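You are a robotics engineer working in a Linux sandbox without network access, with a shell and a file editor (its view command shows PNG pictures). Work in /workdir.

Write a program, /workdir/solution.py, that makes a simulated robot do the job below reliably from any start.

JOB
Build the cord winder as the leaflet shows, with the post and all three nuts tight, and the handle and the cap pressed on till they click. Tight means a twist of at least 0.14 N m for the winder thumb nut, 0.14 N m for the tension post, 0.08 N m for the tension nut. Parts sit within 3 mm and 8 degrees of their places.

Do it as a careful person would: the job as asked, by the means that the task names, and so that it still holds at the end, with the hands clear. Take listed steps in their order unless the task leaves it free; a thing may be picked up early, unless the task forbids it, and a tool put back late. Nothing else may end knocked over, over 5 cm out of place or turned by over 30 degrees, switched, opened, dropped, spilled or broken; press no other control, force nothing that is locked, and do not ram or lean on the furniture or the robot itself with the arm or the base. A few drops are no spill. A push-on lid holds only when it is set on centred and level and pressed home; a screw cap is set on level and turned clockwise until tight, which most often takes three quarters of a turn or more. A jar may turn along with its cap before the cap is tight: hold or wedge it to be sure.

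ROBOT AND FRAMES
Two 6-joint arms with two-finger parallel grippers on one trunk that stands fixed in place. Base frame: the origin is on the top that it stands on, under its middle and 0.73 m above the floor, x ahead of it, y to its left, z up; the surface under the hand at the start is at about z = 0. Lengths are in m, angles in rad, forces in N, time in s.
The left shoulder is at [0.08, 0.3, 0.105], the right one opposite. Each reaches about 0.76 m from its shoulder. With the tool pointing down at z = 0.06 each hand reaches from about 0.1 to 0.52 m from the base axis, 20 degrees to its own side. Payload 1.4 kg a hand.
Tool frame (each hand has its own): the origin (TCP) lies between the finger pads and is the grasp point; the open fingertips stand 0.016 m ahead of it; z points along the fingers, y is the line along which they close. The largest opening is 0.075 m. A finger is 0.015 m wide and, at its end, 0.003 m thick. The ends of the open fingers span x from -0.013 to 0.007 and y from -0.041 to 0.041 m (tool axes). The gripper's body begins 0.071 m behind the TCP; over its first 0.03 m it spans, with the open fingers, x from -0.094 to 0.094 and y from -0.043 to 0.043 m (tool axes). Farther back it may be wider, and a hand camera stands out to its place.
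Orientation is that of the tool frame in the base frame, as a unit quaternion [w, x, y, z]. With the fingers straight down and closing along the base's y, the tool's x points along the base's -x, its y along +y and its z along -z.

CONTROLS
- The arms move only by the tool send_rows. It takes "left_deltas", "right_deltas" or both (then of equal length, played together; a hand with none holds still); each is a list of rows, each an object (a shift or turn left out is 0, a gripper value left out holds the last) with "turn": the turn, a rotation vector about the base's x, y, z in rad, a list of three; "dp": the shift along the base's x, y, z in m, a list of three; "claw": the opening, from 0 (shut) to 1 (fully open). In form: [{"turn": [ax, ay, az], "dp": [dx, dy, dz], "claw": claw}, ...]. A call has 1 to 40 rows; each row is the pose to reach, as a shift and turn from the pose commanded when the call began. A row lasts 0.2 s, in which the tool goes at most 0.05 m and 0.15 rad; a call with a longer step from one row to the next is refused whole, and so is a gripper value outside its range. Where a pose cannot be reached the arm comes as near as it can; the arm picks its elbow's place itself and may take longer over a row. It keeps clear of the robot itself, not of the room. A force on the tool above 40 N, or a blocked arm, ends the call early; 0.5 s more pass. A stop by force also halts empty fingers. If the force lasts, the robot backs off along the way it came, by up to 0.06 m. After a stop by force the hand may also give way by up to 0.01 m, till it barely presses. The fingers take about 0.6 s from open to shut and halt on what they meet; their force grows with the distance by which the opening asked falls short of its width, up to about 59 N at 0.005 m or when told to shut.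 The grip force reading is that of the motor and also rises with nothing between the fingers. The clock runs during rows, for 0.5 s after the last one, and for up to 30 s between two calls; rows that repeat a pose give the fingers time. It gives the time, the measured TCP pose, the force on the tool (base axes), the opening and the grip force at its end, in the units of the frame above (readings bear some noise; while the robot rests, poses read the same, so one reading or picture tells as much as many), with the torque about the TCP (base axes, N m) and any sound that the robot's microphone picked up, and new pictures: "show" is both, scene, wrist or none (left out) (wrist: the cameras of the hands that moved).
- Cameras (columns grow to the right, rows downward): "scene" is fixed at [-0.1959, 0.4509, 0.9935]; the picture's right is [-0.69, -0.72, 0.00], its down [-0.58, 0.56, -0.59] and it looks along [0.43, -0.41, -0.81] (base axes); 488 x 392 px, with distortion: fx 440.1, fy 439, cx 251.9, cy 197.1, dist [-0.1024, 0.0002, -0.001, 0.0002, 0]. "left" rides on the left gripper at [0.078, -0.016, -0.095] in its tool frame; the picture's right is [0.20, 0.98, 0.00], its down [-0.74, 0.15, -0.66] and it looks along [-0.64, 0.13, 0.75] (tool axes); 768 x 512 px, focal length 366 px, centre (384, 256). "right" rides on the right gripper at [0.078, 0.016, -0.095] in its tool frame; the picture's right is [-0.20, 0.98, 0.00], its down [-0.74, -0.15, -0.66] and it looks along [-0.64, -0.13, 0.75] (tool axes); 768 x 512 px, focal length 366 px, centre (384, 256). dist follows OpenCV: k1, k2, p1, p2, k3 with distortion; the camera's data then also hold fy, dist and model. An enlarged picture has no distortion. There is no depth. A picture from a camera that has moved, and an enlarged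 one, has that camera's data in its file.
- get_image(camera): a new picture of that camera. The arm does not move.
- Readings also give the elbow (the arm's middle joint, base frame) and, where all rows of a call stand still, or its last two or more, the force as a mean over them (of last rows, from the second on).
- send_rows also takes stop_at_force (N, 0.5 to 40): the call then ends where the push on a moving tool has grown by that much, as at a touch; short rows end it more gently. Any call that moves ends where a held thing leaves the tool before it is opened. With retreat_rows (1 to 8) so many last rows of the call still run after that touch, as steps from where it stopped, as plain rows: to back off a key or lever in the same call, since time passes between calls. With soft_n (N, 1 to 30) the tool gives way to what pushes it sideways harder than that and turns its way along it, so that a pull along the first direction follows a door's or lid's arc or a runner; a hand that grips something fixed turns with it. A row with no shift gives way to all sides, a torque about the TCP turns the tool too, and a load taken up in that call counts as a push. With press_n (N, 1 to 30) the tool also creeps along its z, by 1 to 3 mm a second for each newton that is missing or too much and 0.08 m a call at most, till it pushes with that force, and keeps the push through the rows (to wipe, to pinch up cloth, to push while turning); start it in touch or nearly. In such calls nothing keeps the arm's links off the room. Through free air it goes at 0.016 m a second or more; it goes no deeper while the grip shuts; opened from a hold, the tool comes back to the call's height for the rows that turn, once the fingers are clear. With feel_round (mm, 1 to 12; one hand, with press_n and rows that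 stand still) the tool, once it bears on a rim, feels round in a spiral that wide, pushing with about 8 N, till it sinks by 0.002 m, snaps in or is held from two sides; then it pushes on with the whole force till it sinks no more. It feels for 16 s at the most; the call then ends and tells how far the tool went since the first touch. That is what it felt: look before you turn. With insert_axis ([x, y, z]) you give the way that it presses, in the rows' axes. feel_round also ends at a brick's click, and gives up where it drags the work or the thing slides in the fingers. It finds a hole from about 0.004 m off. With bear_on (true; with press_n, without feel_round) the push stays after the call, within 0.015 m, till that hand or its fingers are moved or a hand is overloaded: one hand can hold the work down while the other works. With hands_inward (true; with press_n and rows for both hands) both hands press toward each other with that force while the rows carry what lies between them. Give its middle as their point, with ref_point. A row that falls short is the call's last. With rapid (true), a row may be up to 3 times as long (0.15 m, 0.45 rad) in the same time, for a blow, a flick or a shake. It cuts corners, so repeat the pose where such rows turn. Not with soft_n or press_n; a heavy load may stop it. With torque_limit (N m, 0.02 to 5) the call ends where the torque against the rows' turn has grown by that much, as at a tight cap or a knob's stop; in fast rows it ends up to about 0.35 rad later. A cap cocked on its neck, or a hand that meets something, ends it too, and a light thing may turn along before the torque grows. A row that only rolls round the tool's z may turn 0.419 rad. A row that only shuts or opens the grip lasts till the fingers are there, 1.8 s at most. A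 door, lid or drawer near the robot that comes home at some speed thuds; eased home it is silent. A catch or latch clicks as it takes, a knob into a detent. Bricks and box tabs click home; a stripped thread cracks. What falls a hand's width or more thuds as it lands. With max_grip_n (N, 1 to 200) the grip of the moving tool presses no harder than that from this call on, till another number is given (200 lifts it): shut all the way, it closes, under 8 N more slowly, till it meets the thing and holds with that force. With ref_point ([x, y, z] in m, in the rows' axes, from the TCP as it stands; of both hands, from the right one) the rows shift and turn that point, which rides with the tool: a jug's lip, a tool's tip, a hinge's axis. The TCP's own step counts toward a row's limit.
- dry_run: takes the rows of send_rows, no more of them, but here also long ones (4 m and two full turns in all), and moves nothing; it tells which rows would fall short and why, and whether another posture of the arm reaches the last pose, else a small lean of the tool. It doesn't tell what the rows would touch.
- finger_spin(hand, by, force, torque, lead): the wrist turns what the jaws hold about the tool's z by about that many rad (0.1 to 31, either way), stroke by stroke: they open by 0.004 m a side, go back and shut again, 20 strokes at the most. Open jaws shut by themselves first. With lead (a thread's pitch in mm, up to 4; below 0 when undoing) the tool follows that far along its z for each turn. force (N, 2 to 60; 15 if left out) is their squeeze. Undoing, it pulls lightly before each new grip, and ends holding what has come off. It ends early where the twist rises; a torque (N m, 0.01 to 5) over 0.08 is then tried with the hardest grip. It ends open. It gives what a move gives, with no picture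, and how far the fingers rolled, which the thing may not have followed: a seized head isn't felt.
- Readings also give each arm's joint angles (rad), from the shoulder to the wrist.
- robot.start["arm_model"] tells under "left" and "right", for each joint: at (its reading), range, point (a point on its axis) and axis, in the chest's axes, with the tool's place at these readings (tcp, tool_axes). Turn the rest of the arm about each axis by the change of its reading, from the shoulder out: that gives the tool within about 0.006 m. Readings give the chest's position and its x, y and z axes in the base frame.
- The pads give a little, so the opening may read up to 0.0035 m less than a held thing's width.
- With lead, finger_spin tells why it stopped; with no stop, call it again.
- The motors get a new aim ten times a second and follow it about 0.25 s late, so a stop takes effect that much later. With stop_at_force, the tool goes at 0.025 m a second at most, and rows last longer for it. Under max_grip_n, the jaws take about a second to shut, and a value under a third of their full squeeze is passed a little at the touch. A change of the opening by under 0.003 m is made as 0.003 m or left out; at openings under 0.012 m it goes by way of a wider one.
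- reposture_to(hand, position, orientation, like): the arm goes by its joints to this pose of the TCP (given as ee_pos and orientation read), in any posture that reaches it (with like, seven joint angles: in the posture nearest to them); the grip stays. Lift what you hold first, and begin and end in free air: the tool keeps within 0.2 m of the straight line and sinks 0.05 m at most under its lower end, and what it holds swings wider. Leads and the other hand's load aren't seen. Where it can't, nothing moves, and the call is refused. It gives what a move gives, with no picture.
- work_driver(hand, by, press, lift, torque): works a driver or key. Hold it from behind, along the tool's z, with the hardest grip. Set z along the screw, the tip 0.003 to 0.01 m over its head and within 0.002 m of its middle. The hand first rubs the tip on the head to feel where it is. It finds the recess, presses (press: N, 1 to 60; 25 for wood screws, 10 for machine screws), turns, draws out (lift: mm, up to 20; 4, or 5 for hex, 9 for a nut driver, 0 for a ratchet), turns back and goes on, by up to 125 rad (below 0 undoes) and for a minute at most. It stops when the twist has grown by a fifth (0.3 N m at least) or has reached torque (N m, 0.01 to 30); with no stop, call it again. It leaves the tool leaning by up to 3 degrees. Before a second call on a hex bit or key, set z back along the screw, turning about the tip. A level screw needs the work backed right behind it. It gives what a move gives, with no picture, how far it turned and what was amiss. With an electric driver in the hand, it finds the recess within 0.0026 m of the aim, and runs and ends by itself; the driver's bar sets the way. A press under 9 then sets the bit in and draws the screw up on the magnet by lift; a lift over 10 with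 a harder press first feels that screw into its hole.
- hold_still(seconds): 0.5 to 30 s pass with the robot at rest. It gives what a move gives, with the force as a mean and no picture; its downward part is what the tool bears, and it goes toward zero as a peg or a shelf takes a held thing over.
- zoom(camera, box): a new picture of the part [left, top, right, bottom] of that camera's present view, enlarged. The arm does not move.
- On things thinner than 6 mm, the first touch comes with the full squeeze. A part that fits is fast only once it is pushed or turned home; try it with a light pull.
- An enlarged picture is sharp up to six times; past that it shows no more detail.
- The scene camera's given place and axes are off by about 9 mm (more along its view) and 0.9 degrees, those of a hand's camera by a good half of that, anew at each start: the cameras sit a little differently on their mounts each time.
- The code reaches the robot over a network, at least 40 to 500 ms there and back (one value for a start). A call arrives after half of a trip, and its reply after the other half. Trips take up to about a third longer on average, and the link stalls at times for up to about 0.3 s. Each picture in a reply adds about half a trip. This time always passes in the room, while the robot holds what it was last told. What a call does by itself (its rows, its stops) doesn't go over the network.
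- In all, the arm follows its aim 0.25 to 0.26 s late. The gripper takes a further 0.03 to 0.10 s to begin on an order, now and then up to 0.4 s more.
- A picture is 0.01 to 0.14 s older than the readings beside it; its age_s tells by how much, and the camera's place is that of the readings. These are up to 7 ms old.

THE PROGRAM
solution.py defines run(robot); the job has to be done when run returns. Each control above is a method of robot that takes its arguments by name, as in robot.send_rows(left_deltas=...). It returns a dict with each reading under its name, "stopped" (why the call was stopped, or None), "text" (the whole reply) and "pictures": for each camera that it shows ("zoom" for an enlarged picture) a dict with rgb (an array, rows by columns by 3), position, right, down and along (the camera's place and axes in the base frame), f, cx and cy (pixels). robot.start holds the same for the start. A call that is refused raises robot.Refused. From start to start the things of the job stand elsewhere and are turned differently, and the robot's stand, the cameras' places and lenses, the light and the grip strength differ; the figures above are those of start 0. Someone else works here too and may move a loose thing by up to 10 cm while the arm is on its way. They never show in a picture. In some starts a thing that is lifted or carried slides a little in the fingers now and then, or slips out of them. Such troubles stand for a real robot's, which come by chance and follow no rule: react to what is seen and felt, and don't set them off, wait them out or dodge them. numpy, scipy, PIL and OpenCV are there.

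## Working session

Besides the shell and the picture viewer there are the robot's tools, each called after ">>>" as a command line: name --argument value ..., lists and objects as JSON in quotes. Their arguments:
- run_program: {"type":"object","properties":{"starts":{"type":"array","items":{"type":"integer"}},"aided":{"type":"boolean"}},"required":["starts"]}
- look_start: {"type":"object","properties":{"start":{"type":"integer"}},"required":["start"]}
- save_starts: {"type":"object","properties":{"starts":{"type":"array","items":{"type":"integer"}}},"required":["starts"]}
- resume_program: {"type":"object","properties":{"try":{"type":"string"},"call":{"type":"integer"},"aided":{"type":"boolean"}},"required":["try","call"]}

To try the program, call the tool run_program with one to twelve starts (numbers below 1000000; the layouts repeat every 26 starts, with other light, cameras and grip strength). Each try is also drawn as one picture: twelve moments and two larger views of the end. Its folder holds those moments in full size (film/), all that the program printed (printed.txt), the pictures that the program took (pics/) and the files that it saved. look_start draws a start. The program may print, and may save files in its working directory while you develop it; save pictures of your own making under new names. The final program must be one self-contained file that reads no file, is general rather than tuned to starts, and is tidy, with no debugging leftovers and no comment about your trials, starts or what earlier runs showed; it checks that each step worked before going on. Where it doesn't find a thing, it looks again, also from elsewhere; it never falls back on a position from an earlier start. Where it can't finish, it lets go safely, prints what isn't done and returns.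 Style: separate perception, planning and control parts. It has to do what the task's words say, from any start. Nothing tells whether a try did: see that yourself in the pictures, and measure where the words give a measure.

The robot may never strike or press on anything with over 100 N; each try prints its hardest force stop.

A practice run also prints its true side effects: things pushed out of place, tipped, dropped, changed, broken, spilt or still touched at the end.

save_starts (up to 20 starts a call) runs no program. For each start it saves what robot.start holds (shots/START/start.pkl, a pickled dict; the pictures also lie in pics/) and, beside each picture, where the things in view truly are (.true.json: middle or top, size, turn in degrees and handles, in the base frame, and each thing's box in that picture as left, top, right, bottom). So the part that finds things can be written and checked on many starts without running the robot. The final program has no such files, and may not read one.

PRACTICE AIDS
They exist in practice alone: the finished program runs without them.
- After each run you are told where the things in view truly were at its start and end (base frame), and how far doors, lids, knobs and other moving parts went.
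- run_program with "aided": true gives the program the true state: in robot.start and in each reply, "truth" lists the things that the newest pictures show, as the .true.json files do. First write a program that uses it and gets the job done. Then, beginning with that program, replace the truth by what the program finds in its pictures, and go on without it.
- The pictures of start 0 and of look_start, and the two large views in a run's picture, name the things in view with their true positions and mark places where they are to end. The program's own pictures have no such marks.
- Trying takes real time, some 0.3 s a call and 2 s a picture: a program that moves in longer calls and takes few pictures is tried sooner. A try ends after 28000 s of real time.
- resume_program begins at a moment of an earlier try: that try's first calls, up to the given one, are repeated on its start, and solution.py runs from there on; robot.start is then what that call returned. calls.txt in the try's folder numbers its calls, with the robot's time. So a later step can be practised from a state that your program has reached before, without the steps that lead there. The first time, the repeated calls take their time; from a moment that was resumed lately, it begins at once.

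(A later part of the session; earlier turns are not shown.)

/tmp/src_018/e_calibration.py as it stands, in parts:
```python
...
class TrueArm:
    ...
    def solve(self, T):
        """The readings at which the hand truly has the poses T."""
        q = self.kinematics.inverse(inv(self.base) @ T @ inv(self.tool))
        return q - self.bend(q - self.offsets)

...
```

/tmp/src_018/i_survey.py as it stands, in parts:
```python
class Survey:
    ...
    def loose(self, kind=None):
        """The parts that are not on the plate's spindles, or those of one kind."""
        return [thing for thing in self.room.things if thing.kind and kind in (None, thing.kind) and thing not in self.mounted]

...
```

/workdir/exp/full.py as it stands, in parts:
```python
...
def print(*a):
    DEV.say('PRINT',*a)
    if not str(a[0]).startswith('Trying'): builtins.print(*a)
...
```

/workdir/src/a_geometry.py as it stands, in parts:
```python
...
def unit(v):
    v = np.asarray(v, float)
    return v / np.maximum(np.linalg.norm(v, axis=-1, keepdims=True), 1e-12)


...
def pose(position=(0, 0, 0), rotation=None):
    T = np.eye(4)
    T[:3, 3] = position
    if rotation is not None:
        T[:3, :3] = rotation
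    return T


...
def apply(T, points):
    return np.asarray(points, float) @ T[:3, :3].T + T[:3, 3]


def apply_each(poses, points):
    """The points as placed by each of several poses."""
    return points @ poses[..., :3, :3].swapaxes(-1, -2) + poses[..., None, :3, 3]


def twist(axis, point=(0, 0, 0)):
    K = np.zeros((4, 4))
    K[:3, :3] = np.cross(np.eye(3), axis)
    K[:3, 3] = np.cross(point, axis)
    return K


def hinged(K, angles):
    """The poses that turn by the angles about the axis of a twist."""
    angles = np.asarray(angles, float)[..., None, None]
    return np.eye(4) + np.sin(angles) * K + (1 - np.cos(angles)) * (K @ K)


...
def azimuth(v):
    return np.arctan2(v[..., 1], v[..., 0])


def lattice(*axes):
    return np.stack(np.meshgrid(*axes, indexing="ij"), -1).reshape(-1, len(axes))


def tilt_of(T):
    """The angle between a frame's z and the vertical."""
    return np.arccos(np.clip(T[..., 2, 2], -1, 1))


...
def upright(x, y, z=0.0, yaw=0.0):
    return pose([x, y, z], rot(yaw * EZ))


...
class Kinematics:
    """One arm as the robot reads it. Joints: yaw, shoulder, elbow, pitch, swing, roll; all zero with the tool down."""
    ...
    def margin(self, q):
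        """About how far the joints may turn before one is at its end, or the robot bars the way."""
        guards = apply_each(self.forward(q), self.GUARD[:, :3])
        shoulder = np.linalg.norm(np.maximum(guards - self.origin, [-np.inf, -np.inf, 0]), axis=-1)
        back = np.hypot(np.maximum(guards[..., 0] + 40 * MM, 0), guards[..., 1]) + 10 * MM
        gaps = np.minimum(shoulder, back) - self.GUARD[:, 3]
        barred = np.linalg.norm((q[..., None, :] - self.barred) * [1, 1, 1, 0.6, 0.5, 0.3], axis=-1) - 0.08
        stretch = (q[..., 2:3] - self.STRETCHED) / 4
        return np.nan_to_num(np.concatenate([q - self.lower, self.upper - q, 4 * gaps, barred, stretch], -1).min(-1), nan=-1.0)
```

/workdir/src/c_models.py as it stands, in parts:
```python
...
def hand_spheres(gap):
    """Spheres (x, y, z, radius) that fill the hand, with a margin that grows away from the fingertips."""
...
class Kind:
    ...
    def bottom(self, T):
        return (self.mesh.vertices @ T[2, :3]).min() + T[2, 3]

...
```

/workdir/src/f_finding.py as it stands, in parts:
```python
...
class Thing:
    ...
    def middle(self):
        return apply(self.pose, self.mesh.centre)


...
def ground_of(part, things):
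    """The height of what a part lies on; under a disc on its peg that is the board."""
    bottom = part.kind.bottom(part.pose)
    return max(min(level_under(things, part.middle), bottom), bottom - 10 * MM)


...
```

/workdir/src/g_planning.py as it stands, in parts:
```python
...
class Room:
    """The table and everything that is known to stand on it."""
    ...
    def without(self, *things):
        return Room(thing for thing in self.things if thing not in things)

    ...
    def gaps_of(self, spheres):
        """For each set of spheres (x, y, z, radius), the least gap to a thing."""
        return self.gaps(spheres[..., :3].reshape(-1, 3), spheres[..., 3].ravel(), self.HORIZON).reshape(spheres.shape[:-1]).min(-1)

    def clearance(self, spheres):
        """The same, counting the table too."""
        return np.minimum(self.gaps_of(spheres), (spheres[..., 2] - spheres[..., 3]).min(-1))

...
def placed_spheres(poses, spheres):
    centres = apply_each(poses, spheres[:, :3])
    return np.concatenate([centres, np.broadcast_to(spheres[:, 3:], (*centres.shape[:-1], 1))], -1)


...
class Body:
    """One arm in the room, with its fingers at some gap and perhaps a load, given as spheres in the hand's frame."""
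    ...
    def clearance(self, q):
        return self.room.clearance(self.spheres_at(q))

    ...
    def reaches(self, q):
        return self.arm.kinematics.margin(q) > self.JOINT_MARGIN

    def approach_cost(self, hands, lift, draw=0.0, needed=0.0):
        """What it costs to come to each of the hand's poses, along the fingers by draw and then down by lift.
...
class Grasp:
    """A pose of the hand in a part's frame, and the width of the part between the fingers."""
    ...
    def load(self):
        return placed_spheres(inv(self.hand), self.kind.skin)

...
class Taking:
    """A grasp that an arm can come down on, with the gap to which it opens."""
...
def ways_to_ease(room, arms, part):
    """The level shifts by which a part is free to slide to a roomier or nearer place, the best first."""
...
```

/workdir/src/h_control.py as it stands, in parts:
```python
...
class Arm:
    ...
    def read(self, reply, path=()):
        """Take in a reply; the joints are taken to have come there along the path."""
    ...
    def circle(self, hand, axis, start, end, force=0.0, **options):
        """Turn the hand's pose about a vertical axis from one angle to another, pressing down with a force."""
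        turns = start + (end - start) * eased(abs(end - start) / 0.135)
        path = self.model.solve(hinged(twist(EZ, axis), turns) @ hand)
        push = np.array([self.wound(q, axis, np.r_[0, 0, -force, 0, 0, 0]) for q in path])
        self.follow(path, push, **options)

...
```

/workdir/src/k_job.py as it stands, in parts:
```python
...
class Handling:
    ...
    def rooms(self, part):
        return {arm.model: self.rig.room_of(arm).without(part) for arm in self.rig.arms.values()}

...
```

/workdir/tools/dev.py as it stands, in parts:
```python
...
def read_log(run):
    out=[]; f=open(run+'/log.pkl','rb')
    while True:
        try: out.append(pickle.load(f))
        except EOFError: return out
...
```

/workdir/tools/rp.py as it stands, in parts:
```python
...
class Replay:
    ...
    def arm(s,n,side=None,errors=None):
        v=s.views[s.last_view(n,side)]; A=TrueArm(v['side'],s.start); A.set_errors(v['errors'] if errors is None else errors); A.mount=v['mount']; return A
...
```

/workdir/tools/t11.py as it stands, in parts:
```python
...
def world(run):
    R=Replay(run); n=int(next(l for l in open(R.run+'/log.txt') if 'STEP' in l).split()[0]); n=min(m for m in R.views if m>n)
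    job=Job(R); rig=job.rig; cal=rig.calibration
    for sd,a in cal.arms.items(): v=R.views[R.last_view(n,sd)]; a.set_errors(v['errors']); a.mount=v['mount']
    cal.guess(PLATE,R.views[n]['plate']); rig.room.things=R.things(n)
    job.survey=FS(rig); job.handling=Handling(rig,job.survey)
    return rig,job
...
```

```bash
cd /workdir; cat tools/t11.py; cat > /tmp/t.py <<'EOF'
exec(open('/workdir/tools/rp.py').read()); from scipy.optimize import minimize
good,bad=pickle.load(open('/tmp/gb.pkl','rb'))
G=Kinematics.GUARD
for x0,off in ((40,10),(40,25),(20,25),(20,35),(40,40)):
    f=lambda T:(np.hypot(np.maximum(apply_each(T,G[:,:3])[...,0]+x0*MM,0),apply_each(T,G[:,:3])[...,1])+off*MM-G[:,3]).min(1)
    print(x0,off,'bad missed %.2f good lost %.2f'%((f(bad)>0.01).mean(),(f(good)<0.01).mean()))
import json
for run in sorted(glob.glob('runs/018*'))+['runs/017_start28']:
    seen={}
    for n,name,kw,r,t in dev.read_log(run)[:400]:
        for th in r.get('truth',[]): seen.setdefault(th['name'],th['centre'])
    print(run[-7:],[(k,v[:2]) for k,v in seen.items() if v[0]<0.09])
EOF
python /tmp/t.py
```

```text
# offline planner test from true poses
exec(open('/workdir/tools/rp.py').read()); exec(open('exp/full.py').read().split('def print')[0])
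dev.one_thread(); import builtins
OUT=[]; DEV.say=lambda *a:OUT.append(' '.join(str(np.round(x)) if isinstance(x,(float,np.ndarray)) else str(x) for x in a).strip())
class FS(Survey):
    def __init__(s,rig): s.rig,s.room=rig,rig.room; s.mounted=set(); s.last_known={}; s.doubted=None; s.just_gone=set(); s.tabletop=(SEARCH_GRID.x>-0.1)&(SEARCH_GRID.x<0.8)&(np.abs(SEARCH_GRID.y)<0.75)
    def inspect(s,p): return True
    def search(s,*a): pass
def take(cls,rig,part,t):
    h=cls(rig,rig.arms[t.arm.side],part,t.grasp.closed()); return h
def set_down(s,goal):
    c,T=goal.best(s.arm.model,s.rig.room_of(s.arm),s.grasp); assert c<np.inf
    T=at_rest_(s.kind,T); s.part.pose=T; s.rig.hold=None; s.rig.room.things.append(s.part)
def at_rest_(kind,T):
    down=-T[2,:3]; rest=min(kind.rests,key=lambda r:kind.apart(down,-r[2,:3])); face=-rest[2,:3]
    if not kind.sides: face=np.r_[unit(down[:2])*np.linalg.norm(face[:2]),abs(face[2])*np.sign(down[2]) if kind.reversible else face[2]]
    T=kind.grounded(turned(T,swing_between(T[:3,:3]@face,-EZ),apply(T,kind.mesh.centre)),0.); return T@kind.flip if kind.reversible and T[2,2]<0 else T
def shove(cls,rig,part,t,way): part.pose=shifted(part.pose,way)
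Hold.take=classmethod(take); Hold.set_down=set_down; Hold.shove=classmethod(shove)
def world(run):
    R=Replay(run); n=int(next(l for l in open(R.run+'/log.txt') if 'STEP' in l).split()[0]); n=min(m for m in R.views if m>n)
    job=Job(R); rig=job.rig; cal=rig.calibration
    for sd,a in cal.arms.items(): v=R.views[R.last_view(n,sd)]; a.set_errors(v['errors']); a.mount=v['mount']
    cal.guess(PLATE,R.views[n]['plate']); rig.room.things=R.things(n)
    job.survey=FS(rig); job.handling=Handling(rig,job.survey)
    return rig,job
if __name__=='__main__':
  rng=np.random.default_rng(int(sys.argv[1]))
  for s in sys.argv[2:]:
    rig,job=world(s); res=[]
    for p in job.survey.loose(): p.pose=turned(p.pose,EZ*rng.uniform(0,6.3)*(abs(p.pose[2,2])<.9),p.middle)
    for st in STEPS:
        if not job.survey.loose(st.kind): continue
        OUT.clear(); t0=time.time(); ok=True
        for _ in range(8):
            if job.clear_plate(): break
        try: h=job.handling.fetch(st,functools.partial(job.goal_of,st)); part=h.part; rig.room.things.append(part)
        except Trouble as e: OUT.append('FAIL '+str(e)); part=job.survey.loose(st.kind)[0]
        if len(OUT)>1 or time.time()-t0>5 or float(OUT[0].split()[1])>10: res.append('  %s (%.0fs): %s'%(st.name,time.time()-t0,' | '.join(OUT).replace('plan ','').replace("'",'').replace('right','R').replace('left','L').replace('layover','lay')))
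        part.pose=job.seat_of(st)@upright(0,0,0,np.pi*(st.kind is CRANK)); job.placed[st]=part; job.survey.mounted.add(part)
    builtins.print(s,'\n'.join(res),flush=True)
40 10 bad missed 0.01 good lost 0.55
40 25 bad missed 0.05 good lost 0.46
20 25 bad missed 0.05 good lost 0.46
20 35 bad missed 0.07 good lost 0.39
40 40 bad missed 0.10 good lost 0.36
start52 []
start53 []
start55 [('idler cap', [-0.048, -0.181])]
start56 []
start57 []
start58 [('crank wheel', [0.058, 0.137])]
start59 []
start60 []
start61 []
start62 [('crank wheel', [0.086, 0.109]), ('reel pinion', [-0.055, 0.158])]
start63 [('reel pinion', [-0.038, 0.148])]
start64 []
start28 [('crank handle', [0.085, -0.071])]
```

```bash
cd /workdir; sed -i 's/guards\[..., 0\] + 40 \* MM, 0), guards\[..., 1\]) + 10 \* MM/guards[..., 0] + 20 * MM, 0), guards[..., 1]) + 30 * MM/' src/a_geometry.py; grep -n "back = np" src/a_geometry.py; (python tools/t11.py 1 018_start55 018_start58 018_start62 > /tmp/o1 &  python tools/t11.py 1 018_start63 017_start28 018_start53 018_start56 > /tmp/o2; wait); cat /tmp/o1 /tmp/o2 | grep -v "lower tension disc" | cut -c1-250;  grep -v "riddle\| search \|stroke\|twist \|colour" runs/018_start62/log.txt | tr -s ' ' | awk '/STEP drive/{f=1} f' | head -70 | cut -c1-170
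```

```text
46:    back = np.array(T)
254:        back = np.hypot(np.maximum(guards[..., 0] + 20 * MM, 0), guards[..., 1]) + 30 * MM
018_start55   tension post (4s): 10.3 (R, 98) lay | 7.3 (R, 49)
  cord guide (22s): 23.2 (R, 52) lay | 2.7 (R, 0)
018_start58   reel pinion (4s): aside drive flange R 0 | 4.5 (L, 32)
  thumb nut on the reel (85s): inf None | FAIL the thumb nut cannot be taken as it lies
  tension post (6s): 9.9 (R, 88) lay | 6.9 (R, 45)
018_start62   drive flange (34s): inf None | aside tension spring R 37 | inf None | aside cord guide R 52 | inf None | shove drive flange R [-43.  12.   0.] 52.0 | 5.2 (R, 41)
018_start63   crank handle (6s): 9.9 (R, 90) lay | 7.0 (R, 45)
  top flange (5s): inf None | shove top flange R [-43. -74.   0.] 42.0 | 5.0 (R, 41)
  tension post (7s): 10.3 (R, 98) lay | 6.9 (R, 45)
017_start28   reel pinion (5s): aside tension spring R 0 | 3.4 (R, 16)
  tension post (22s): 21.9 (R, 135) lay | 7.6 (R, 54)
018_start53   tension post (3s): inf None | aside cord guide R 52 | 10.3 (R, 49)
018_start56   reel pinion (4s): aside drive flange L 8 | 3.6 (L, 8)
  crank handle (3s): 9.9 (L, 90) lay | 7.0 (L, 45)
  tension post (8s): 15.2 (R, 103) lay | 7.0 (R, 45)
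 471 STEP drive flange t 933 cpu 151
 473 board sup 0.00 vis 0.00 True [-0. 0. -0. -0. 0. 0.]
 473 board sup 0.88 vis 0.45 False [-0.6 -1.3 0.6 0.2 0. 0.2]
 474 inspect drive flange right [ 720.1 -236.9 5.4] 0/z-0/0.68/1.00 180/z-0/0.37/0.08 lead 0.40
 474 plan inf None 
 476 board sup 0.00 vis 0.00 True [ 0. -0. -0. 0. 0. 0.]
 476 board sup 0.88 vis 0.68 False [-0.1 -1.5 0.3 -0. -0.1 -0.1]
 477 inspect tension spring right [ 662.3 -219.8 7. ] 0/z-0/0.63/1.00 95/z-1/0.43/0.32 lead 0.31
 477 aside tension spring right 37
 479 board sup 0.00 vis 0.00 True [ 0. 0. -0. -0. -0. 0.]
 479 board sup 0.02 vis 0.20 False [-0.19 0.03 -0.59 -0.01 0.07 0.04]
 480 refit sup 0.69 [10.4 7.1 6.5] doubt 2.1
 480 PRINT Trying again, as the right arm cannot reach that far
 485 board sup 0.00 vis 0.00 True [-0. 0. -0. -0. -0. 0.]
 485 board sup 0.92 vis 0.41 False [-0.07 0.48 0.55 0.1 0.11 0.08]
 485 gone tension spring [ 683.7 -214.1 8.9]
 486 found tension spring [ 662.4 -218.9 6.9] tilt 0 sup 0.43 vis 1.00 [0.9 1. 0. ] rest
 487 inspect drive flange right [ 725.1 -237.3 5.8] 0/z-0/0.70/1.00 180/z-0/0.34/0.02 lead 0.42
 487 plan inf None 
 489 board sup 0.00 vis 0.00 True [-0. 0. -0. 0. -0. 0.]
 489 board sup 0.88 vis 0.69 False [ 0.01 -0.28 0.12 -0.04 -0.1 -0.08]
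 490 inspect tension spring right [ 662.4 -218.9 6.9] 0/z-0/0.65/1.00 95/z-2/0.43/0.31 lead 0.33
 490 aside tension spring right 41
 492 board sup 0.00 vis 0.00 True [-0. -0. -0. 0. 0. 0.]
 492 board sup 0.04 vis 0.45 False [ 0.76 -0.03 0.93 0.04 -0.21 -0.04]
 493 refit sup 0.16 [ 7.5 4.1 10.4] doubt 2.1
 493 PRINT Trying again, as the tension spring is not where it was
 498 board sup 0.00 vis 0.00 True [-0. 0. -0. 0. 0. -0.]
 498 board sup 0.81 vis 0.43 False [ 0.3 -1.5 1.3 0.1 -0. -0.2]
 499 inspect drive flange right [ 724.7 -236.6 5.7] 0/z0/0.70/1.00 180/z-0/0.40/0.15 lead 0.41
 499 plan inf None 
 501 board sup 0.00 vis 0.00 True [ 0. 0. 0. 0. 0. -0.]
 501 board sup 0.87 vis 0.69 False [ 0.06 0.27 0.05 0.03 -0.1 -0.02]
 502 inspect tension spring right [ 663.3 -219.7 7. ] 0/z-0/0.64/1.00 lead 0.37
 502 aside tension spring right 41
 504 board sup 0.00 vis 0.00 True [-0. 0. -0. 0. 0. 0.]
 504 board sup 0.03 vis 0.19 False [ 0.43 0.43 0.58 0.02 -0.11 0.05]
 505 refit sup 0.73 [7. 4.3 4.2] doubt 2.0
 510 touch below 4.0 -1.6 [ 0.2 -0.8 3.6]
 513 closed gap 7.8 of 9.4 [0.9 0.8 1.6] [-0.7 -0.7 -0.2]
 517 load sup 0.44 [-2. 1.5 2.8 -0.7 16.9 -0.6]
 524 board sup 0.00 vis 0.00 True [-0. 0. 0. 0. -0. 0.]
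 524 board sup 0.70 vis 0.43 False [-0.7 -0.5 -1.1 -0.2 0. -0.1]
 525 inspect drive flange right [ 725.5 -239.5 6. ] 0/z-0/0.68/1.00 179/z-0/0.36/0.06 lead 0.40
 525 plan inf None 
 527 board sup 0.00 vis 0.00 True [-0. 0. -0. 0. 0. -0.]
 527 board sup 0.72 vis 0.39 False [-0.7 1.1 -1.5 0. 0.2 0.1]
 528 inspect cord guide right [ 641.2 -293.5 41. ] 0/z12/0.91/1.00 0/z12/0.91/0.99 0/z12/0.91/0.99 90/z12/0.42/0.14 90/z12/0.37/0.05 lead 0.62
 528 aside cord guide right 52
 530 board sup 0.00 vis 0.00 True [ 0. 0. -0. 0. -0. 0.]
 530 board sup 0.68 vis 0.43 False [ 3.3 0.9 1.5 0.1 -0.4 0.2]
 531 refit sup 0.92 [ 5.1 -1. 2.7] doubt 1.9
 533 touch below 26.2 None [-0.1 -0.4 0.9]
 534 closed gap 8.1 of 8.0 [-0.2 1.4 -1.1] [ 0.6 -0.8 1.3]
 539 load sup 0.69 [-0.59 -0.06 0.34 -0.46 -0.05 -0.33]
 546 board sup 0.86 vis 0.66 True [-0.11 -0.45 0.48 0.05 -0.15 0.13]
 546 board sup 0.25 vis 0.88 False [-1.8 -0.3 -1. 0. 0.2 -0.2]
 549 board sup 0.00 vis 0.00 True [-0. 0. 0. 0. -0. 0.]
 549 board sup 0.24 vis 0.83 False [-3.1 -1.9 -1.5 -0.1 0.3 -0.1]
 549 gone tension spring [ 321.2 -259.2 7.1]
 550 found tension spring [ 340.8 -274.9 4.7] tilt 90 sup 0.46 vis 1.00 [0.93 0.99 0. ] rest
 552 board sup 0.00 vis 0.00 True [ 0. -0. 0. 0. 0. -0.]
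 552 board sup 0.00 vis 0.00 False [ 0. -0. 0. 0. 0. 0.]
 557 board sup 0.00 vis 0.00 True [ 0. 0. 0. 0. 0. -0.]
 557 board sup 0.00 vis 0.00 False [ 0. 0. -0. -0. -0. 0.]
 559 board sup 0.87 vis 0.65 True [-0.4 -0.39 0.04 -0.01 -0.1 0. ]
 559 board sup 0.28 vis 0.49 False [-2. -0.3 -1.1 0.2 -0. -0.3]
 561 board sup 0.65 vis 0.10 True [ 0.3 -1.1 2. -0.3 0. 0.1]
 561 board sup 0.00 vis 0.00 False [-0. -0. 0. 0. -0. -0.]
 562 PRINT Trying again, as the left arm was stopped: out of reach
```

```bash
cd /workdir; cat src/e_calibration.py; cat tools/t16.py; grep "thumb nut" runs/018_start58/log.txt | grep "found\|gone\|inspect" | head -8 | tr -s ' ' | cut -c1-150
```

```text
# ======================================================================================
# Perception: where the hands truly are
# ======================================================================================

class TrueArm:
    """The true hand and camera of one arm for given readings.

    Its errors: six joint offsets, six amounts of play, four of sag, a step of the base and a step of the hand."""

    PLAY = np.array([3.3, 1.2, 1.2, 1.2, 1.2, 1.2]) * 1e-3
    SPREAD = np.r_[[1.8 * DEG] * 6, [1.2e-3] * 6, [0.5 * DEG] * 4,
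                   [3 * MM] * 3, [0.7 * DEG] * 3, [2.5 * MM] * 3, [0.8 * DEG] * 3]

    def __init__(self, side, start):
        self.side, self.kinematics = side, Kinematics(side, start)
        read_hand = self.kinematics.forward(self.kinematics.from_reply(start))
        self.mount = self.read_mount = inv(read_hand) @ Picture(start["pictures"][side]).read_pose
        self.set_errors(np.zeros(len(self.SPREAD)))

    def set_errors(self, errors):
        self.errors = errors
        self.offsets, self.play, self.sag = errors[:6], self.PLAY + errors[6:12], errors[12:16]
        self.base = shifted(turned(np.eye(4), errors[19:22], self.kinematics.origin), errors[16:19])
        self.tool = nudged(np.eye(4), errors[22:])

    @staticmethod
    def loads(q):
        """Rough shares of the arm's weight on the shoulder, elbow, pitch and swing joints."""
        fore = q[..., 1] + q[..., 2]
        return np.stack([np.sin(q[..., 1]) + np.cos(fore) - 1, np.cos(fore) - 1,
                         np.sin(fore + q[..., 3]), np.sin(q[..., 4])], -1)

    def bend(self, q, lag=0.0):
        """True less read joint angles; lag tells, from -1 to 1, at which end of its play each joint is."""
        bend = np.zeros(q.shape) + self.offsets + self.play * lag
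        bend[..., 1:5] += self.sag * self.loads(q)
        return bend

    def links(self, q, lag=0.0):
        return self.base @ self.kinematics.links(q + self.bend(q, lag))

    def hand(self, q, lag=0.0):
        return self.links(q, lag)[..., 5, :, :] @ self.kinematics.TOOL @ self.tool

    def camera(self, q, lag=0.0):
        return self.hand(q, lag) @ self.mount

    def solve(self, T):
        """The readings at which the hand truly has the poses T."""
        q = self.kinematics.inverse(inv(self.base) @ T @ inv(self.tool))
        return q - self.bend(q - self.offsets)

    def sensitivity(self, q, lag, point):
        """The step of a point that rides with the hand for a change of each error; the first six are the joints'."""
        joints = self.kinematics.jacobian(q + self.bend(q, lag), apply(inv(self.base), point))
        joints = np.kron(np.eye(2), self.base[:3, :3]) @ joints
        hand = self.hand(q, lag)
        return np.hstack([joints, joints * lag, joints[:, 1:5] * self.loads(q), carry(point - self.kinematics.origin),
                          carry(point - hand[:3, 3]) @ np.kron(np.eye(2), hand[:3, :3])])


class Calibration:
    """Both arms' errors and the places of two landmarks, the plate and the board, from sightings of these."""

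    JOINT_NOISE, STEP_NOISE, BOARD_DRIFT = 1.2e-3, spread_of(0.25 * MM, 1e-3), np.diag([0.2 * MM, 0.2 * MM, 1e-3]) ** 2

    def __init__(self, start):
        self.arms = {side: TrueArm(side, start) for side in ("right", "left")}
        count = len(TrueArm.SPREAD)
        self.slots = {PLATE: slice(0, 3), BOARD: slice(3, 6), "right": slice(6, 6 + count), "left": slice(6 + count, None)}
        self.covariance = np.diag(np.r_[1.0, 1.0, 1.0, 15 * MM, 15 * MM, 3 * DEG, TrueArm.SPREAD, TrueArm.SPREAD] ** 2)
        self.state, self.firmness = np.zeros(len(self.covariance)), np.linalg.inv(self.covariance)
        self.mean, self.marks, self.sightings, self.anchored = self.state.copy(), set(), [], False

    def place(self, mark):
        """The pose of a landmark, or None if it has not been seen."""
        x, y, yaw = self.state[self.slots[mark]]
        return upright(x, y, 0, yaw) if mark in self.marks else None

    @property
    def plate(self):
        return self.place(PLATE)

    def guess(self, mark, T):
        """Begin with a rough pose of a landmark."""
        self.mean[self.slots[mark]] = self.state[self.slots[mark]] = *T[:2, 3], azimuth(T[:3, 0])
        self.marks.add(mark)

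    def add(self, view, fit, mark):
        """Take in a sighting of a landmark."""
        if mark not in self.marks:
            self.guess(mark, view.camera @ fit.pose)
        self.sightings.append((view.side, view.q, view.lag, fit, mark))
        for _ in range(2):
            self.improve()
        if self.anchored:
            self.anchor()

    def anchor(self):
        """Fix the plate's place, so that the world's frame stays as it is, and sum up the sightings so far."""
        self.covariance[self.slots[BOARD], self.slots[BOARD]] += self.BOARD_DRIFT
        self.firmness = np.linalg.inv(self.covariance)
        self.firmness[:3, :3] += np.eye(3) * (not self.anchored) * 1e10
        self.covariance, self.mean = np.linalg.inv(self.firmness), self.state.copy()
        self.sightings, self.anchored = [], True

    def improve(self):
        normal, pull = self.firmness.copy(), self.firmness @ (self.mean - self.state)
        for side, q, lag, fit, mark in self.sightings:
            camera = self.arms[side].camera(q, lag)
            seen = camera @ fit.pose
            J, noise = self.linearised(side, q, lag, seen[:3, 3], mark)
            information = in_axes(camera[:3, :3], fit.information)
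            weight = np.linalg.solve(np.eye(6) + information @ noise, information)
            miss = difference(seen, self.place(mark))
            leeway = np.linalg.solve(np.eye(6) + weight @ J @ self.covariance @ J.T, weight)
            weight = weight / (1 + miss @ leeway @ miss / 30)
            normal += J.T @ weight @ J
            pull -= J.T @ weight @ miss
        self.covariance = np.linalg.inv(normal)
        self.state = self.state + self.covariance @ pull
        for side, arm in self.arms.items():
            arm.set_errors(self.state[self.slots[side]])

    def linearised(self, side, q, lag, point, mark):
        """How a point seen by a hand moves against a landmark with the state, and what no state explains."""
        J = np.zeros((6, len(self.state)))
        J[:, self.slots[side]] = sensitivity = self.arms[side].sensitivity(q, lag, point)
        J[:, self.slots[mark]] = -carry(point - self.place(mark)[:3, 3])[:, [0, 1, 5]]
        return J, sensitivity[:, :6] @ sensitivity[:, :6].T * self.JOINT_NOISE ** 2 + self.STEP_NOISE

    def gain(self, side, q, mark):
        """How much a sighting of a landmark at these readings would tell."""
        J, noise = self.linearised(side, q, 0.0, self.place(mark)[:3, 3], mark)
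        return np.linalg.slogdet(np.eye(6) + np.linalg.solve(noise + spread_of(0.5 * MM, 0.2 * DEG), J @ self.covariance @ J.T))[1]

    def doubt(self, view, point, mark=PLATE):
        """The covariance, in the camera's axes, of the pose in which a thing at a point on a landmark will be seen."""
        J, noise = self.linearised(view.side, view.q, view.lag, point, mark)
        return in_axes(view.camera[:3, :3].T, J @ self.covariance @ J.T + noise)


class View:
    """A wide picture from a hand, with the readings at which it was taken."""

    def __init__(self, true_arm, q, lag, gap, picture):
        self.arm, self.side, self.q, self.lag, self.gap, self.picture = true_arm, true_arm.side, q, lag, gap, picture
        self.fingers, self.palm = hand_meshes(round(gap, 4), self.side)

    @property
    def camera(self):
        return self.arm.camera(self.q, self.lag)

    @property
    def hand_parts(self):
        """The meshes of the hand with their poses in the camera's axes."""
        return [(mesh, inv(self.arm.mount)) for mesh in (self.fingers, self.palm)]

    def hand_mask(self, picture, border):
        mask = np.zeros((picture.height, picture.width), np.uint8)
        for mesh, T in self.hand_parts:
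            picture.paint(mask, mesh, T)
        return cv2.dilate(mask, np.ones((2 * border + 1,) * 2)) > 0

    def from_above(self, image, grid, z=0.0):
        """An image of this view's size, laid on the level z; zero where it does not reach."""
        camera = inv(self.camera)
        K = np.array([[self.picture.f, 0, self.picture.centre[0]], [0, self.picture.f, self.picture.centre[1]], [0, 0, 1]])
        H = K @ np.c_[camera[:3, 1] * grid.pitch, camera[:3, 0] * grid.pitch, apply(camera, [*grid.corner, z])]
        laid = cv2.warpPerspective(image, H, grid.shape[::-1], flags=cv2.INTER_LINEAR | cv2.WARP_INVERSE_MAP)
        laid[grid.x * camera[2, 0] + grid.y * camera[2, 1] + z * camera[2, 2] + camera[2, 3] < 0.05] = 0
        return laid

    def pixels(self, points):
        return self.picture.project(apply(inv(self.camera), points))

    def on_level(self, pixels, z):
        camera = self.camera
        rays = self.picture.rays(pixels) @ camera[:3, :3].T
        return camera[:3, 3] + rays * (z - camera[2, 3]) / np.minimum(rays[..., 2:], -1e-3)


def fit_mount(views):
    """Where a camera sits on its hand, from the fingers' edges in several of its views."""
    prior, spread = inv(views[0].arm.read_mount), spread_of([4 * MM, 4 * MM, 9 * MM], 0.5 * DEG)
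    hinge = carry(prior[:3, 3])
    spread = hinge @ spread @ hinge.T

    def refit(view, T, reaches):
        return fit_edges(view.picture, view.fingers, T, prior, spread, [(view.palm, T)], reaches)

    shifts = lattice(*(np.arange(-span, span + 0.1, pitch) * MM for span, pitch in ((12, 1), (12, 1), (27, 2))))
    guesses = []
    for view in views:
        edges = Edges(view.picture, view.fingers, prior, [(view.palm, prior)], 120)
        maps = [cv2.blur(cv2.dilate(m, np.ones((3, 3))), (5, 5)) for m in view.picture.edge_maps()]
        score = sum(sample(maps[k], view.picture.project(point + shifts))
                    for point, k in zip(apply(prior, edges.points), direction_bins(edges.drawn(prior)[1])))
        guesses += [refit(view, shifted(prior, shifts[i]), (8, 6, 4, 2.5)).pose for i in np.argsort(-score)[[0, 4]]]
    best = max(guesses, key=lambda T: sum(refit(view, T, (2,)).support for view in views))
    fits = [refit(view, best, (5, 3, 2, 2)) for view in views]
    information = sum(fit.information for fit in fits) + np.linalg.inv(spread)
    pull = sum((fit.information + np.linalg.inv(spread) / len(fits)) @ difference(fit.pose, best) for fit in fits)
    return inv(nudged(best, np.linalg.solve(information, pull))), np.mean([fit.support for fit in fits])
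# replay the calibration with/without the board and compare fitted parts with the truth
exec(open('/workdir/tools/rp.py').read())
class DEV:
    U6=np.array([1e3]*3+[1/DEG]*3)
    def say(*a): pass
KN={'thumb nut':'winder thumb nut'}
for run in sys.argv[1:]:
    R=Replay(run); C=Calibration(R.start); ns=sorted(R.views)
    for s in C.arms: C.arms[s].mount=R.views[R.last_view(10**6,s)]['mount']
    first=min(n for n,kw in R.notes('found')); board=next(T for n in ns for k,T in R.views[n]['things'] if k=='BOARD').astype(float)
    notes={}
    for n,kw in R.notes('inspect')+R.notes('refit'): notes[kw['view']]=(n,kw)
    old,new=[],[]
    for n in ns:
        v=R.views[n]; view=View(C.arms[v['side']],v['q'],v['lag'],v['gap'],R.pic(n))
        if n>first-3 and not C.anchored: C.anchor(); C.guess(BOARD,board)
        for m in (PLATE,BOARD)[:max(len(C.marks),1)]: sight_mark(C,view,m,[t for t in R.things(n) if t.kind])
        if n in notes and notes[n][1]['fit'] and notes[n][1]['fit'][1]>0.5:
            m,kw=notes[n]; kind=KBN[kw['kind']]; pc=apply(kw['fit'][0],kind.mesh.centre)
            tr=[np.array(t['centre']) for t in R.calls[n][2].get('truth',[]) if t['name']==KN.get(kind.name,kind.name)]
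            if not tr: continue
            out=[]
            for cam in (R.arm(n,errors=kw['errors']).camera(v['q'],v['lag']),view.camera):
                p=apply(cam,pc); t=min(tr,key=lambda t:np.linalg.norm(t-p)); s=p-cam[:3,3]; p=p+s*(t-p)[2]/s[2]; out.append((p-t)[:2]*1e3)
            old.append(out[0]); new.append(out[1])
            if max(np.linalg.norm(out[0]),np.linalg.norm(out[1]))>14 and len(sys.argv)<3: print(n,kind.name,t*1e3,*out)
    f=lambda a: np.percentile(np.linalg.norm(a-np.median(a,0),axis=1),[50,90,100])
    print(run,len(old),'old',f(np.array(old)),'new',f(np.array(new)),np.median(old,0),np.median(new,0))
 66 found thumb nut [ 541.2 -478.2 6.8] tilt 0 sup 0.56 vis 1.00 [0.7 1. 0. ] rest
 76 found thumb nut [ 691.3 -362.2 5.8] tilt 3 sup 0.49 vis 1.00 [0.8 1. 0. ] rest
 374 inspect thumb nut right [ 541.2 -478.2 6.8] 0/z-0/0.62/1.00 41/z1/0.44/0.33 41/z1/0.43/0.29 79/z-2/0.41/0.25 81/z-1/0.40/0.20 lead 0.29
 383 gone thumb nut [ 541.2 -477.3 6.7]
 384 found thumb nut [ 597.5 -453.2 6.7] tilt 0 sup 0.53 vis 1.00 [0.8 1. 0. ] rest
 387 inspect thumb nut right [ 597.5 -453.2 6.7] 0/z-0/0.76/1.00 39/z3/0.47/0.27 180/z3/0.40/0.22 39/z3/0.40/0.14 lead 0.44
 619 inspect thumb nut right [ 691.3 -362.2 5.8] 0/z0/0.65/1.00 42/z4/0.45/0.32 82/z0/0.44/0.29 42/z3/0.41/0.23 81/z-1/0.41/0.22 lead 0.32
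 632 inspect thumb nut right [ 616.2 -404.3 8.9] 0/z-0/0.65/1.00 45/z-0/0.35/0.06 42/z2/0.34/0.02 89/z-1/0.30/-0.17 89/z-1/0.28/-0.27 lead 0.38
```

```bash
cd /workdir; cat > tools/top.py <<'EOF'
def top(things,fn='/workdir/v/a.png',c=(0.35,-0.1),s=700,size=900,pts=()):
    im=np.full((size,size,3),255,np.uint8); P=lambda p:np.round(np.c_[size/2-(p[:,1]-c[1])*s,size/2-(p[:,0]-c[0])*s]).astype(np.int32)
    for t in things:
        for so in t.mesh.solids:
            cv2.polylines(im,[cv2.convexHull(P(apply(t.pose,so.reshape(-1,3)*MM)))],True,(200,0,0) if t.kind else (0,0,0),1)
        if t.kind: cv2.putText(im,t.kind.name.split()[-1],tuple(P(t.middle[None])[0].tolist()),0,0.35,(0,0,255),1)
    for p in pts: cv2.circle(im,tuple(P(np.array([p]))[0].tolist()),2,(0,160,0),-1)
    cv2.imwrite(fn,im); return im
EOF
cat > /tmp/t.py <<'EOF'
__name__='x'
exec(open('/workdir/tools/t11.py').read()); exec(open('/workdir/tools/top.py').read())
ims=[]
for run,kind in(('018_start58',THUMB_NUT),('018_start62',DRIVE_FLANGE)):
    rig,job=world(run); p=max(job.survey.loose(kind),key=lambda p:p.middle[0])
    ways=ways_to_ease(rig.room.without(p),list(job.handling.rooms(p)),p); print(p.middle,tilt_of(p.pose)/DEG,len(ways))
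    ims.append(top(rig.room.things,c=(0.5,-0.3),s=1000,size=750,pts=p.middle+ways))
cv2.imwrite('v/a.png',np.hstack(ims))
EOF
python /tmp/t.py
```

```text
[ 0.7 -0.4  0. ] 2.5690266268259014 25
[ 0.7 -0.2  0. ] 0.6186559859449766 15
```

View /workdir/v/a.png

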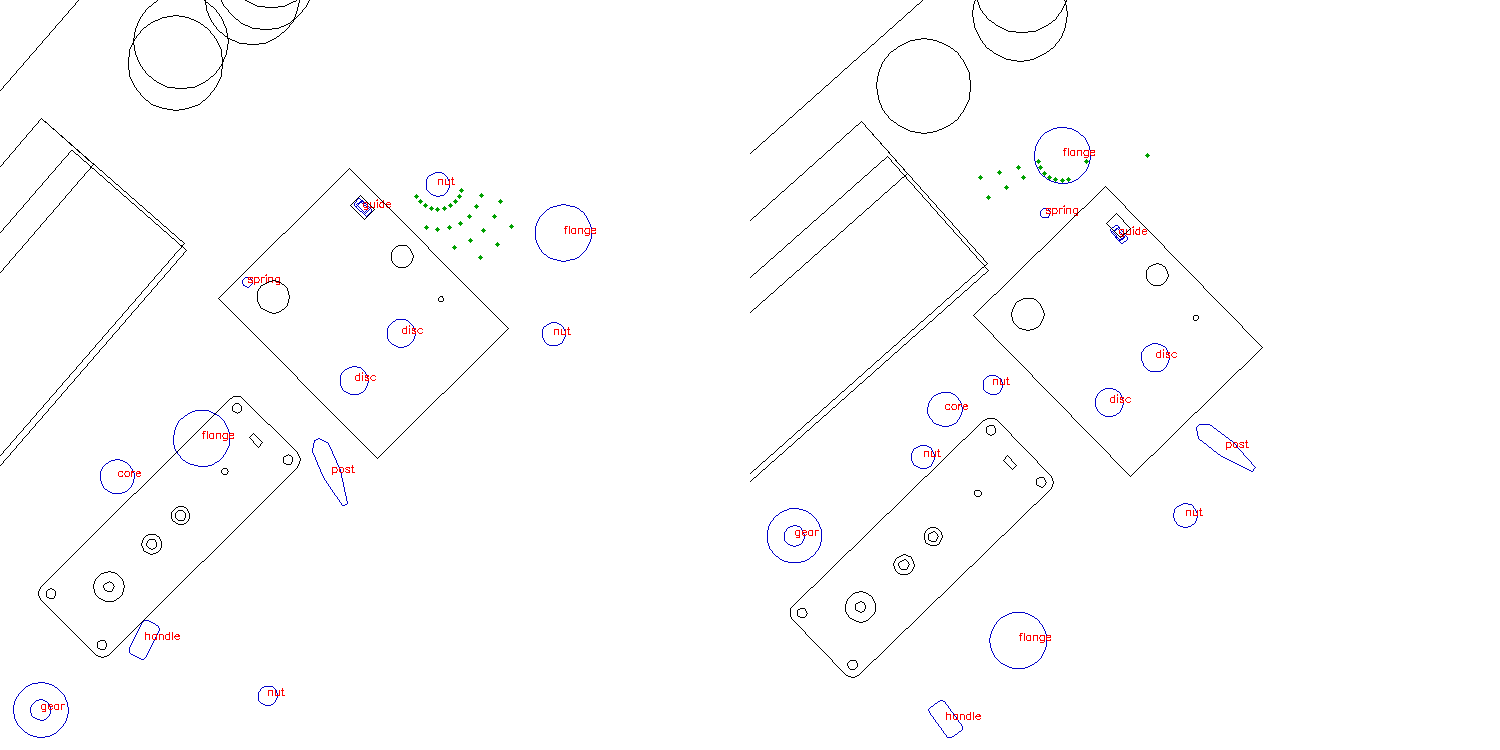

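```bash
cd /workdir; grep -v "riddle\| search \|stroke\|twist \|board sup\|colour" runs/018_start58/log.txt | tr -s ' ' | awk '$1>=615 && $1<=645' | cut -c1-150; cat > /tmp/t.py <<'EOF'
__name__='x'
exec(open('/workdir/tools/t11.py').read()); exec(open('/workdir/tools/top.py').read())
for run,kind in(('018_start58',THUMB_NUT),('018_start62',DRIVE_FLANGE)):
    rig,job=world(run); part=max(job.survey.loose(kind),key=lambda p:p.middle[0]); arm=rig.arms['right'].model; room=rig.room
    print(part.middle*1e3,'bottom',kind.bottom(part.pose)*1e3,ground_of(part,room.things)*1e3)
    way=np.array([-.06,-.06,0]) if kind is THUMB_NUT else np.array([-.04,.07,0]); ground=0
    LL=np.arange(26,76,4); RR=np.arange(-120,121,15)
    leans, rolls = lattice(LL, RR).T * DEG
    hands = upright(0, 0, 0, azimuth(part.middle - arm.kinematics.origin)) @ hinged(twist(EY), -leans) @ hinged(twist(EZ), rolls)
    hands = hands @ pose(rotation=Kinematics.TOOL[:3, :3])
    spheres, forward = hand_spheres(0.0), unit(way)
    tips = placed_spheres(hands, spheres[spheres[:, 2] > 14 * MM])
    hands[:, :3, 3] = [*part.middle[:2], ground + Grasp.OVER_GROUND] - np.c_[tips[..., :2].mean(1), (tips[..., 2] - tips[..., 3]).min(1)]
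    for _ in range(40):
        hands[Room([part]).gaps_of(placed_spheres(hands, spheres)) < 4 * MM, :3, 3] -= 2.5 * MM * forward
    B=Body(arm,room,0.0); q=arm.solve(hands); ok=B.reaches(q); c=B.clearance(np.nan_to_num(q)); cost=B.approach_cost(hands,Taking.LIFT,Taking.DRAW)
    for l,o,cc,co in zip(LL,ok.reshape(len(LL),-1),c.reshape(len(LL),-1),cost.reshape(len(LL),-1)): print(l,' '.join('   .' if not a else '  OK' if d<np.inf else '%4.0f'%(b*1e3) for a,b,d in zip(o,cc,co)))
EOF
python /tmp/t.py
```

```text
 616 check sup 0.69 vis 0.94 [ 0.6 0.1 1. -0.3 0.4 1.6]
 616 STEP thumb nut on the reel t 1284 cpu 182
 619 inspect thumb nut right [ 691.3 -362.2 5.8] 0/z0/0.65/1.00 42/z4/0.45/0.32 82/z0/0.44/0.29 42/z3/0.41/0.23 81/z-1/0.41/0.22 lead 0.32
 619 plan inf None 
 619 shove thumb nut right [-73.6 -42.5 0. ] 47.0
 622 refit sup 0.65 [-0.7 0.06 0.28] doubt 2.0
 625 touch below 1.9 0.24 [0.8 0. 2.5]
 632 inspect thumb nut right [ 616.2 -404.3 8.9] 0/z-0/0.65/1.00 45/z-0/0.35/0.06 42/z2/0.34/0.02 89/z-1/0.30/-0.17 89/z-1/0.28/-0.27 lead 0.38
 632 plan 6.4 ('right', 32) 
 635 refit sup 0.54 [-0.9 0.45 0.85] doubt 1.9
 638 touch below 3.0 2.3 [ 2.2 -0.2 6.1]
 641 closed gap 22.9 of 23.6 [ 0.01 -0.61 -0.28] [-6.6 1.3 0. ]
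 645 load sup 0.54 [-0.9 -0.1 1.2 -0.1 -0.2 -0.2]
 645 hover lean 32 gap 22.9 [-0.13 0.18 0.16 0.03 0.04 0.07] true z 111 (est 110.7) tilt 0 yaw 33
[ 691.3 -362.2    5.8] bottom -1.5065744680015563 -1.5065744680015563
26    .    .    .    .    .    .    .    .    .    .    .    .    .    .    .    .    .
30    .    .    .    .    .    .    .    .    .    .    .    .    .    .    .    .  -12
34    .   OK    .    .    .    .    .    .    .    .    .    .    .    .  -15  -13  -13
38    .   -4   OK   OK    1    .    .    .    .    .    .    .  -10  -12  -16  -12  -16
42    .   -8   -2   OK   OK   OK   OK   -7   -7  -10  -10  -10  -10  -14  -14  -12  -15
46    .  -25   -1   OK   OK   OK   -6  -11  -10  -12  -12  -11  -11  -17  -15  -14  -14
50    .  -22   -2   -4   OK   -8  -16  -20  -20  -20  -16  -10  -13  -15  -13  -17  -19
54    .  -22  -20   -9   -5  -17  -26  -26  -26  -26  -26  -17  -15  -14  -13  -17  -20
58    .  -26  -24   -9  -13  -26  -24  -28  -28  -28  -24  -26  -17  -17  -19  -19  -26
62    .  -26  -26  -13  -22  -24  -33  -38  -38  -38  -33  -24  -22  -17  -16  -23  -32
66    .  -28  -24  -19  -25  -33  -43  -48  -47  -48  -43  -33  -25  -19  -18  -31  -40
70    .  -33  -24  -24  -28  -42  -52  -57  -57  -57  -52  -42  -28  -19  -24  -33  -47
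74    .  -40  -32  -28  -37  -52  -62  -67  -67  -67  -62  -52  -37  -26  -32  -40  -54
[ 720.1 -236.9    5.4] bottom -0.6238719678639403 -0.6238719678639403
26    .    .    .    .    .    .    .    .    .    .    .    .    .    .    .    .    .
30    .    .    .    .    .    .    .    .    .    .    .    .    .    .    .    .    .
34    .    .    .    .    .    .    .    .    .    .    .    .    .    .    .    .    .
38    .  -24    .    .    .    .    .    .    .    .    .    .    .    .    .  -20    .
42    .  -26  -24    .    .    .    .    .    .    .    .    .    .   -7  -16  -25    .
46    .  -24  -26  -21  -13    .    .    .    .    .    .  -20  -22   -9  -17  -28    .
50    .  -22  -28  -20  -16  -10  -16  -20  -23  -22  -17  -18  -22  -12  -19  -28    .
54    .  -24  -29  -22  -18  -17  -26  -26  -26  -26  -26  -25  -19  -13  -22  -17    .
58    .  -24  -27  -23  -24  -26  -24  -28  -28  -28  -24  -26  -17  -12  -26  -23    .
62    .  -26  -25  -24  -26  -27  -33  -38  -38  -38  -33  -24  -20  -15  -29  -40    .
66    .  -27  -26  -26  -28  -33  -43  -48  -47  -48  -43  -33  -20  -20  -39  -38    .
70    .  -33  -25  -27  -28  -42  -52  -57  -57  -57  -52  -42  -28  -25  -37  -36    .
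74    .  -40  -32  -29  -37  -52  -62  -67  -67  -67  -62  -52  -37  -28  -36  -40    .
```

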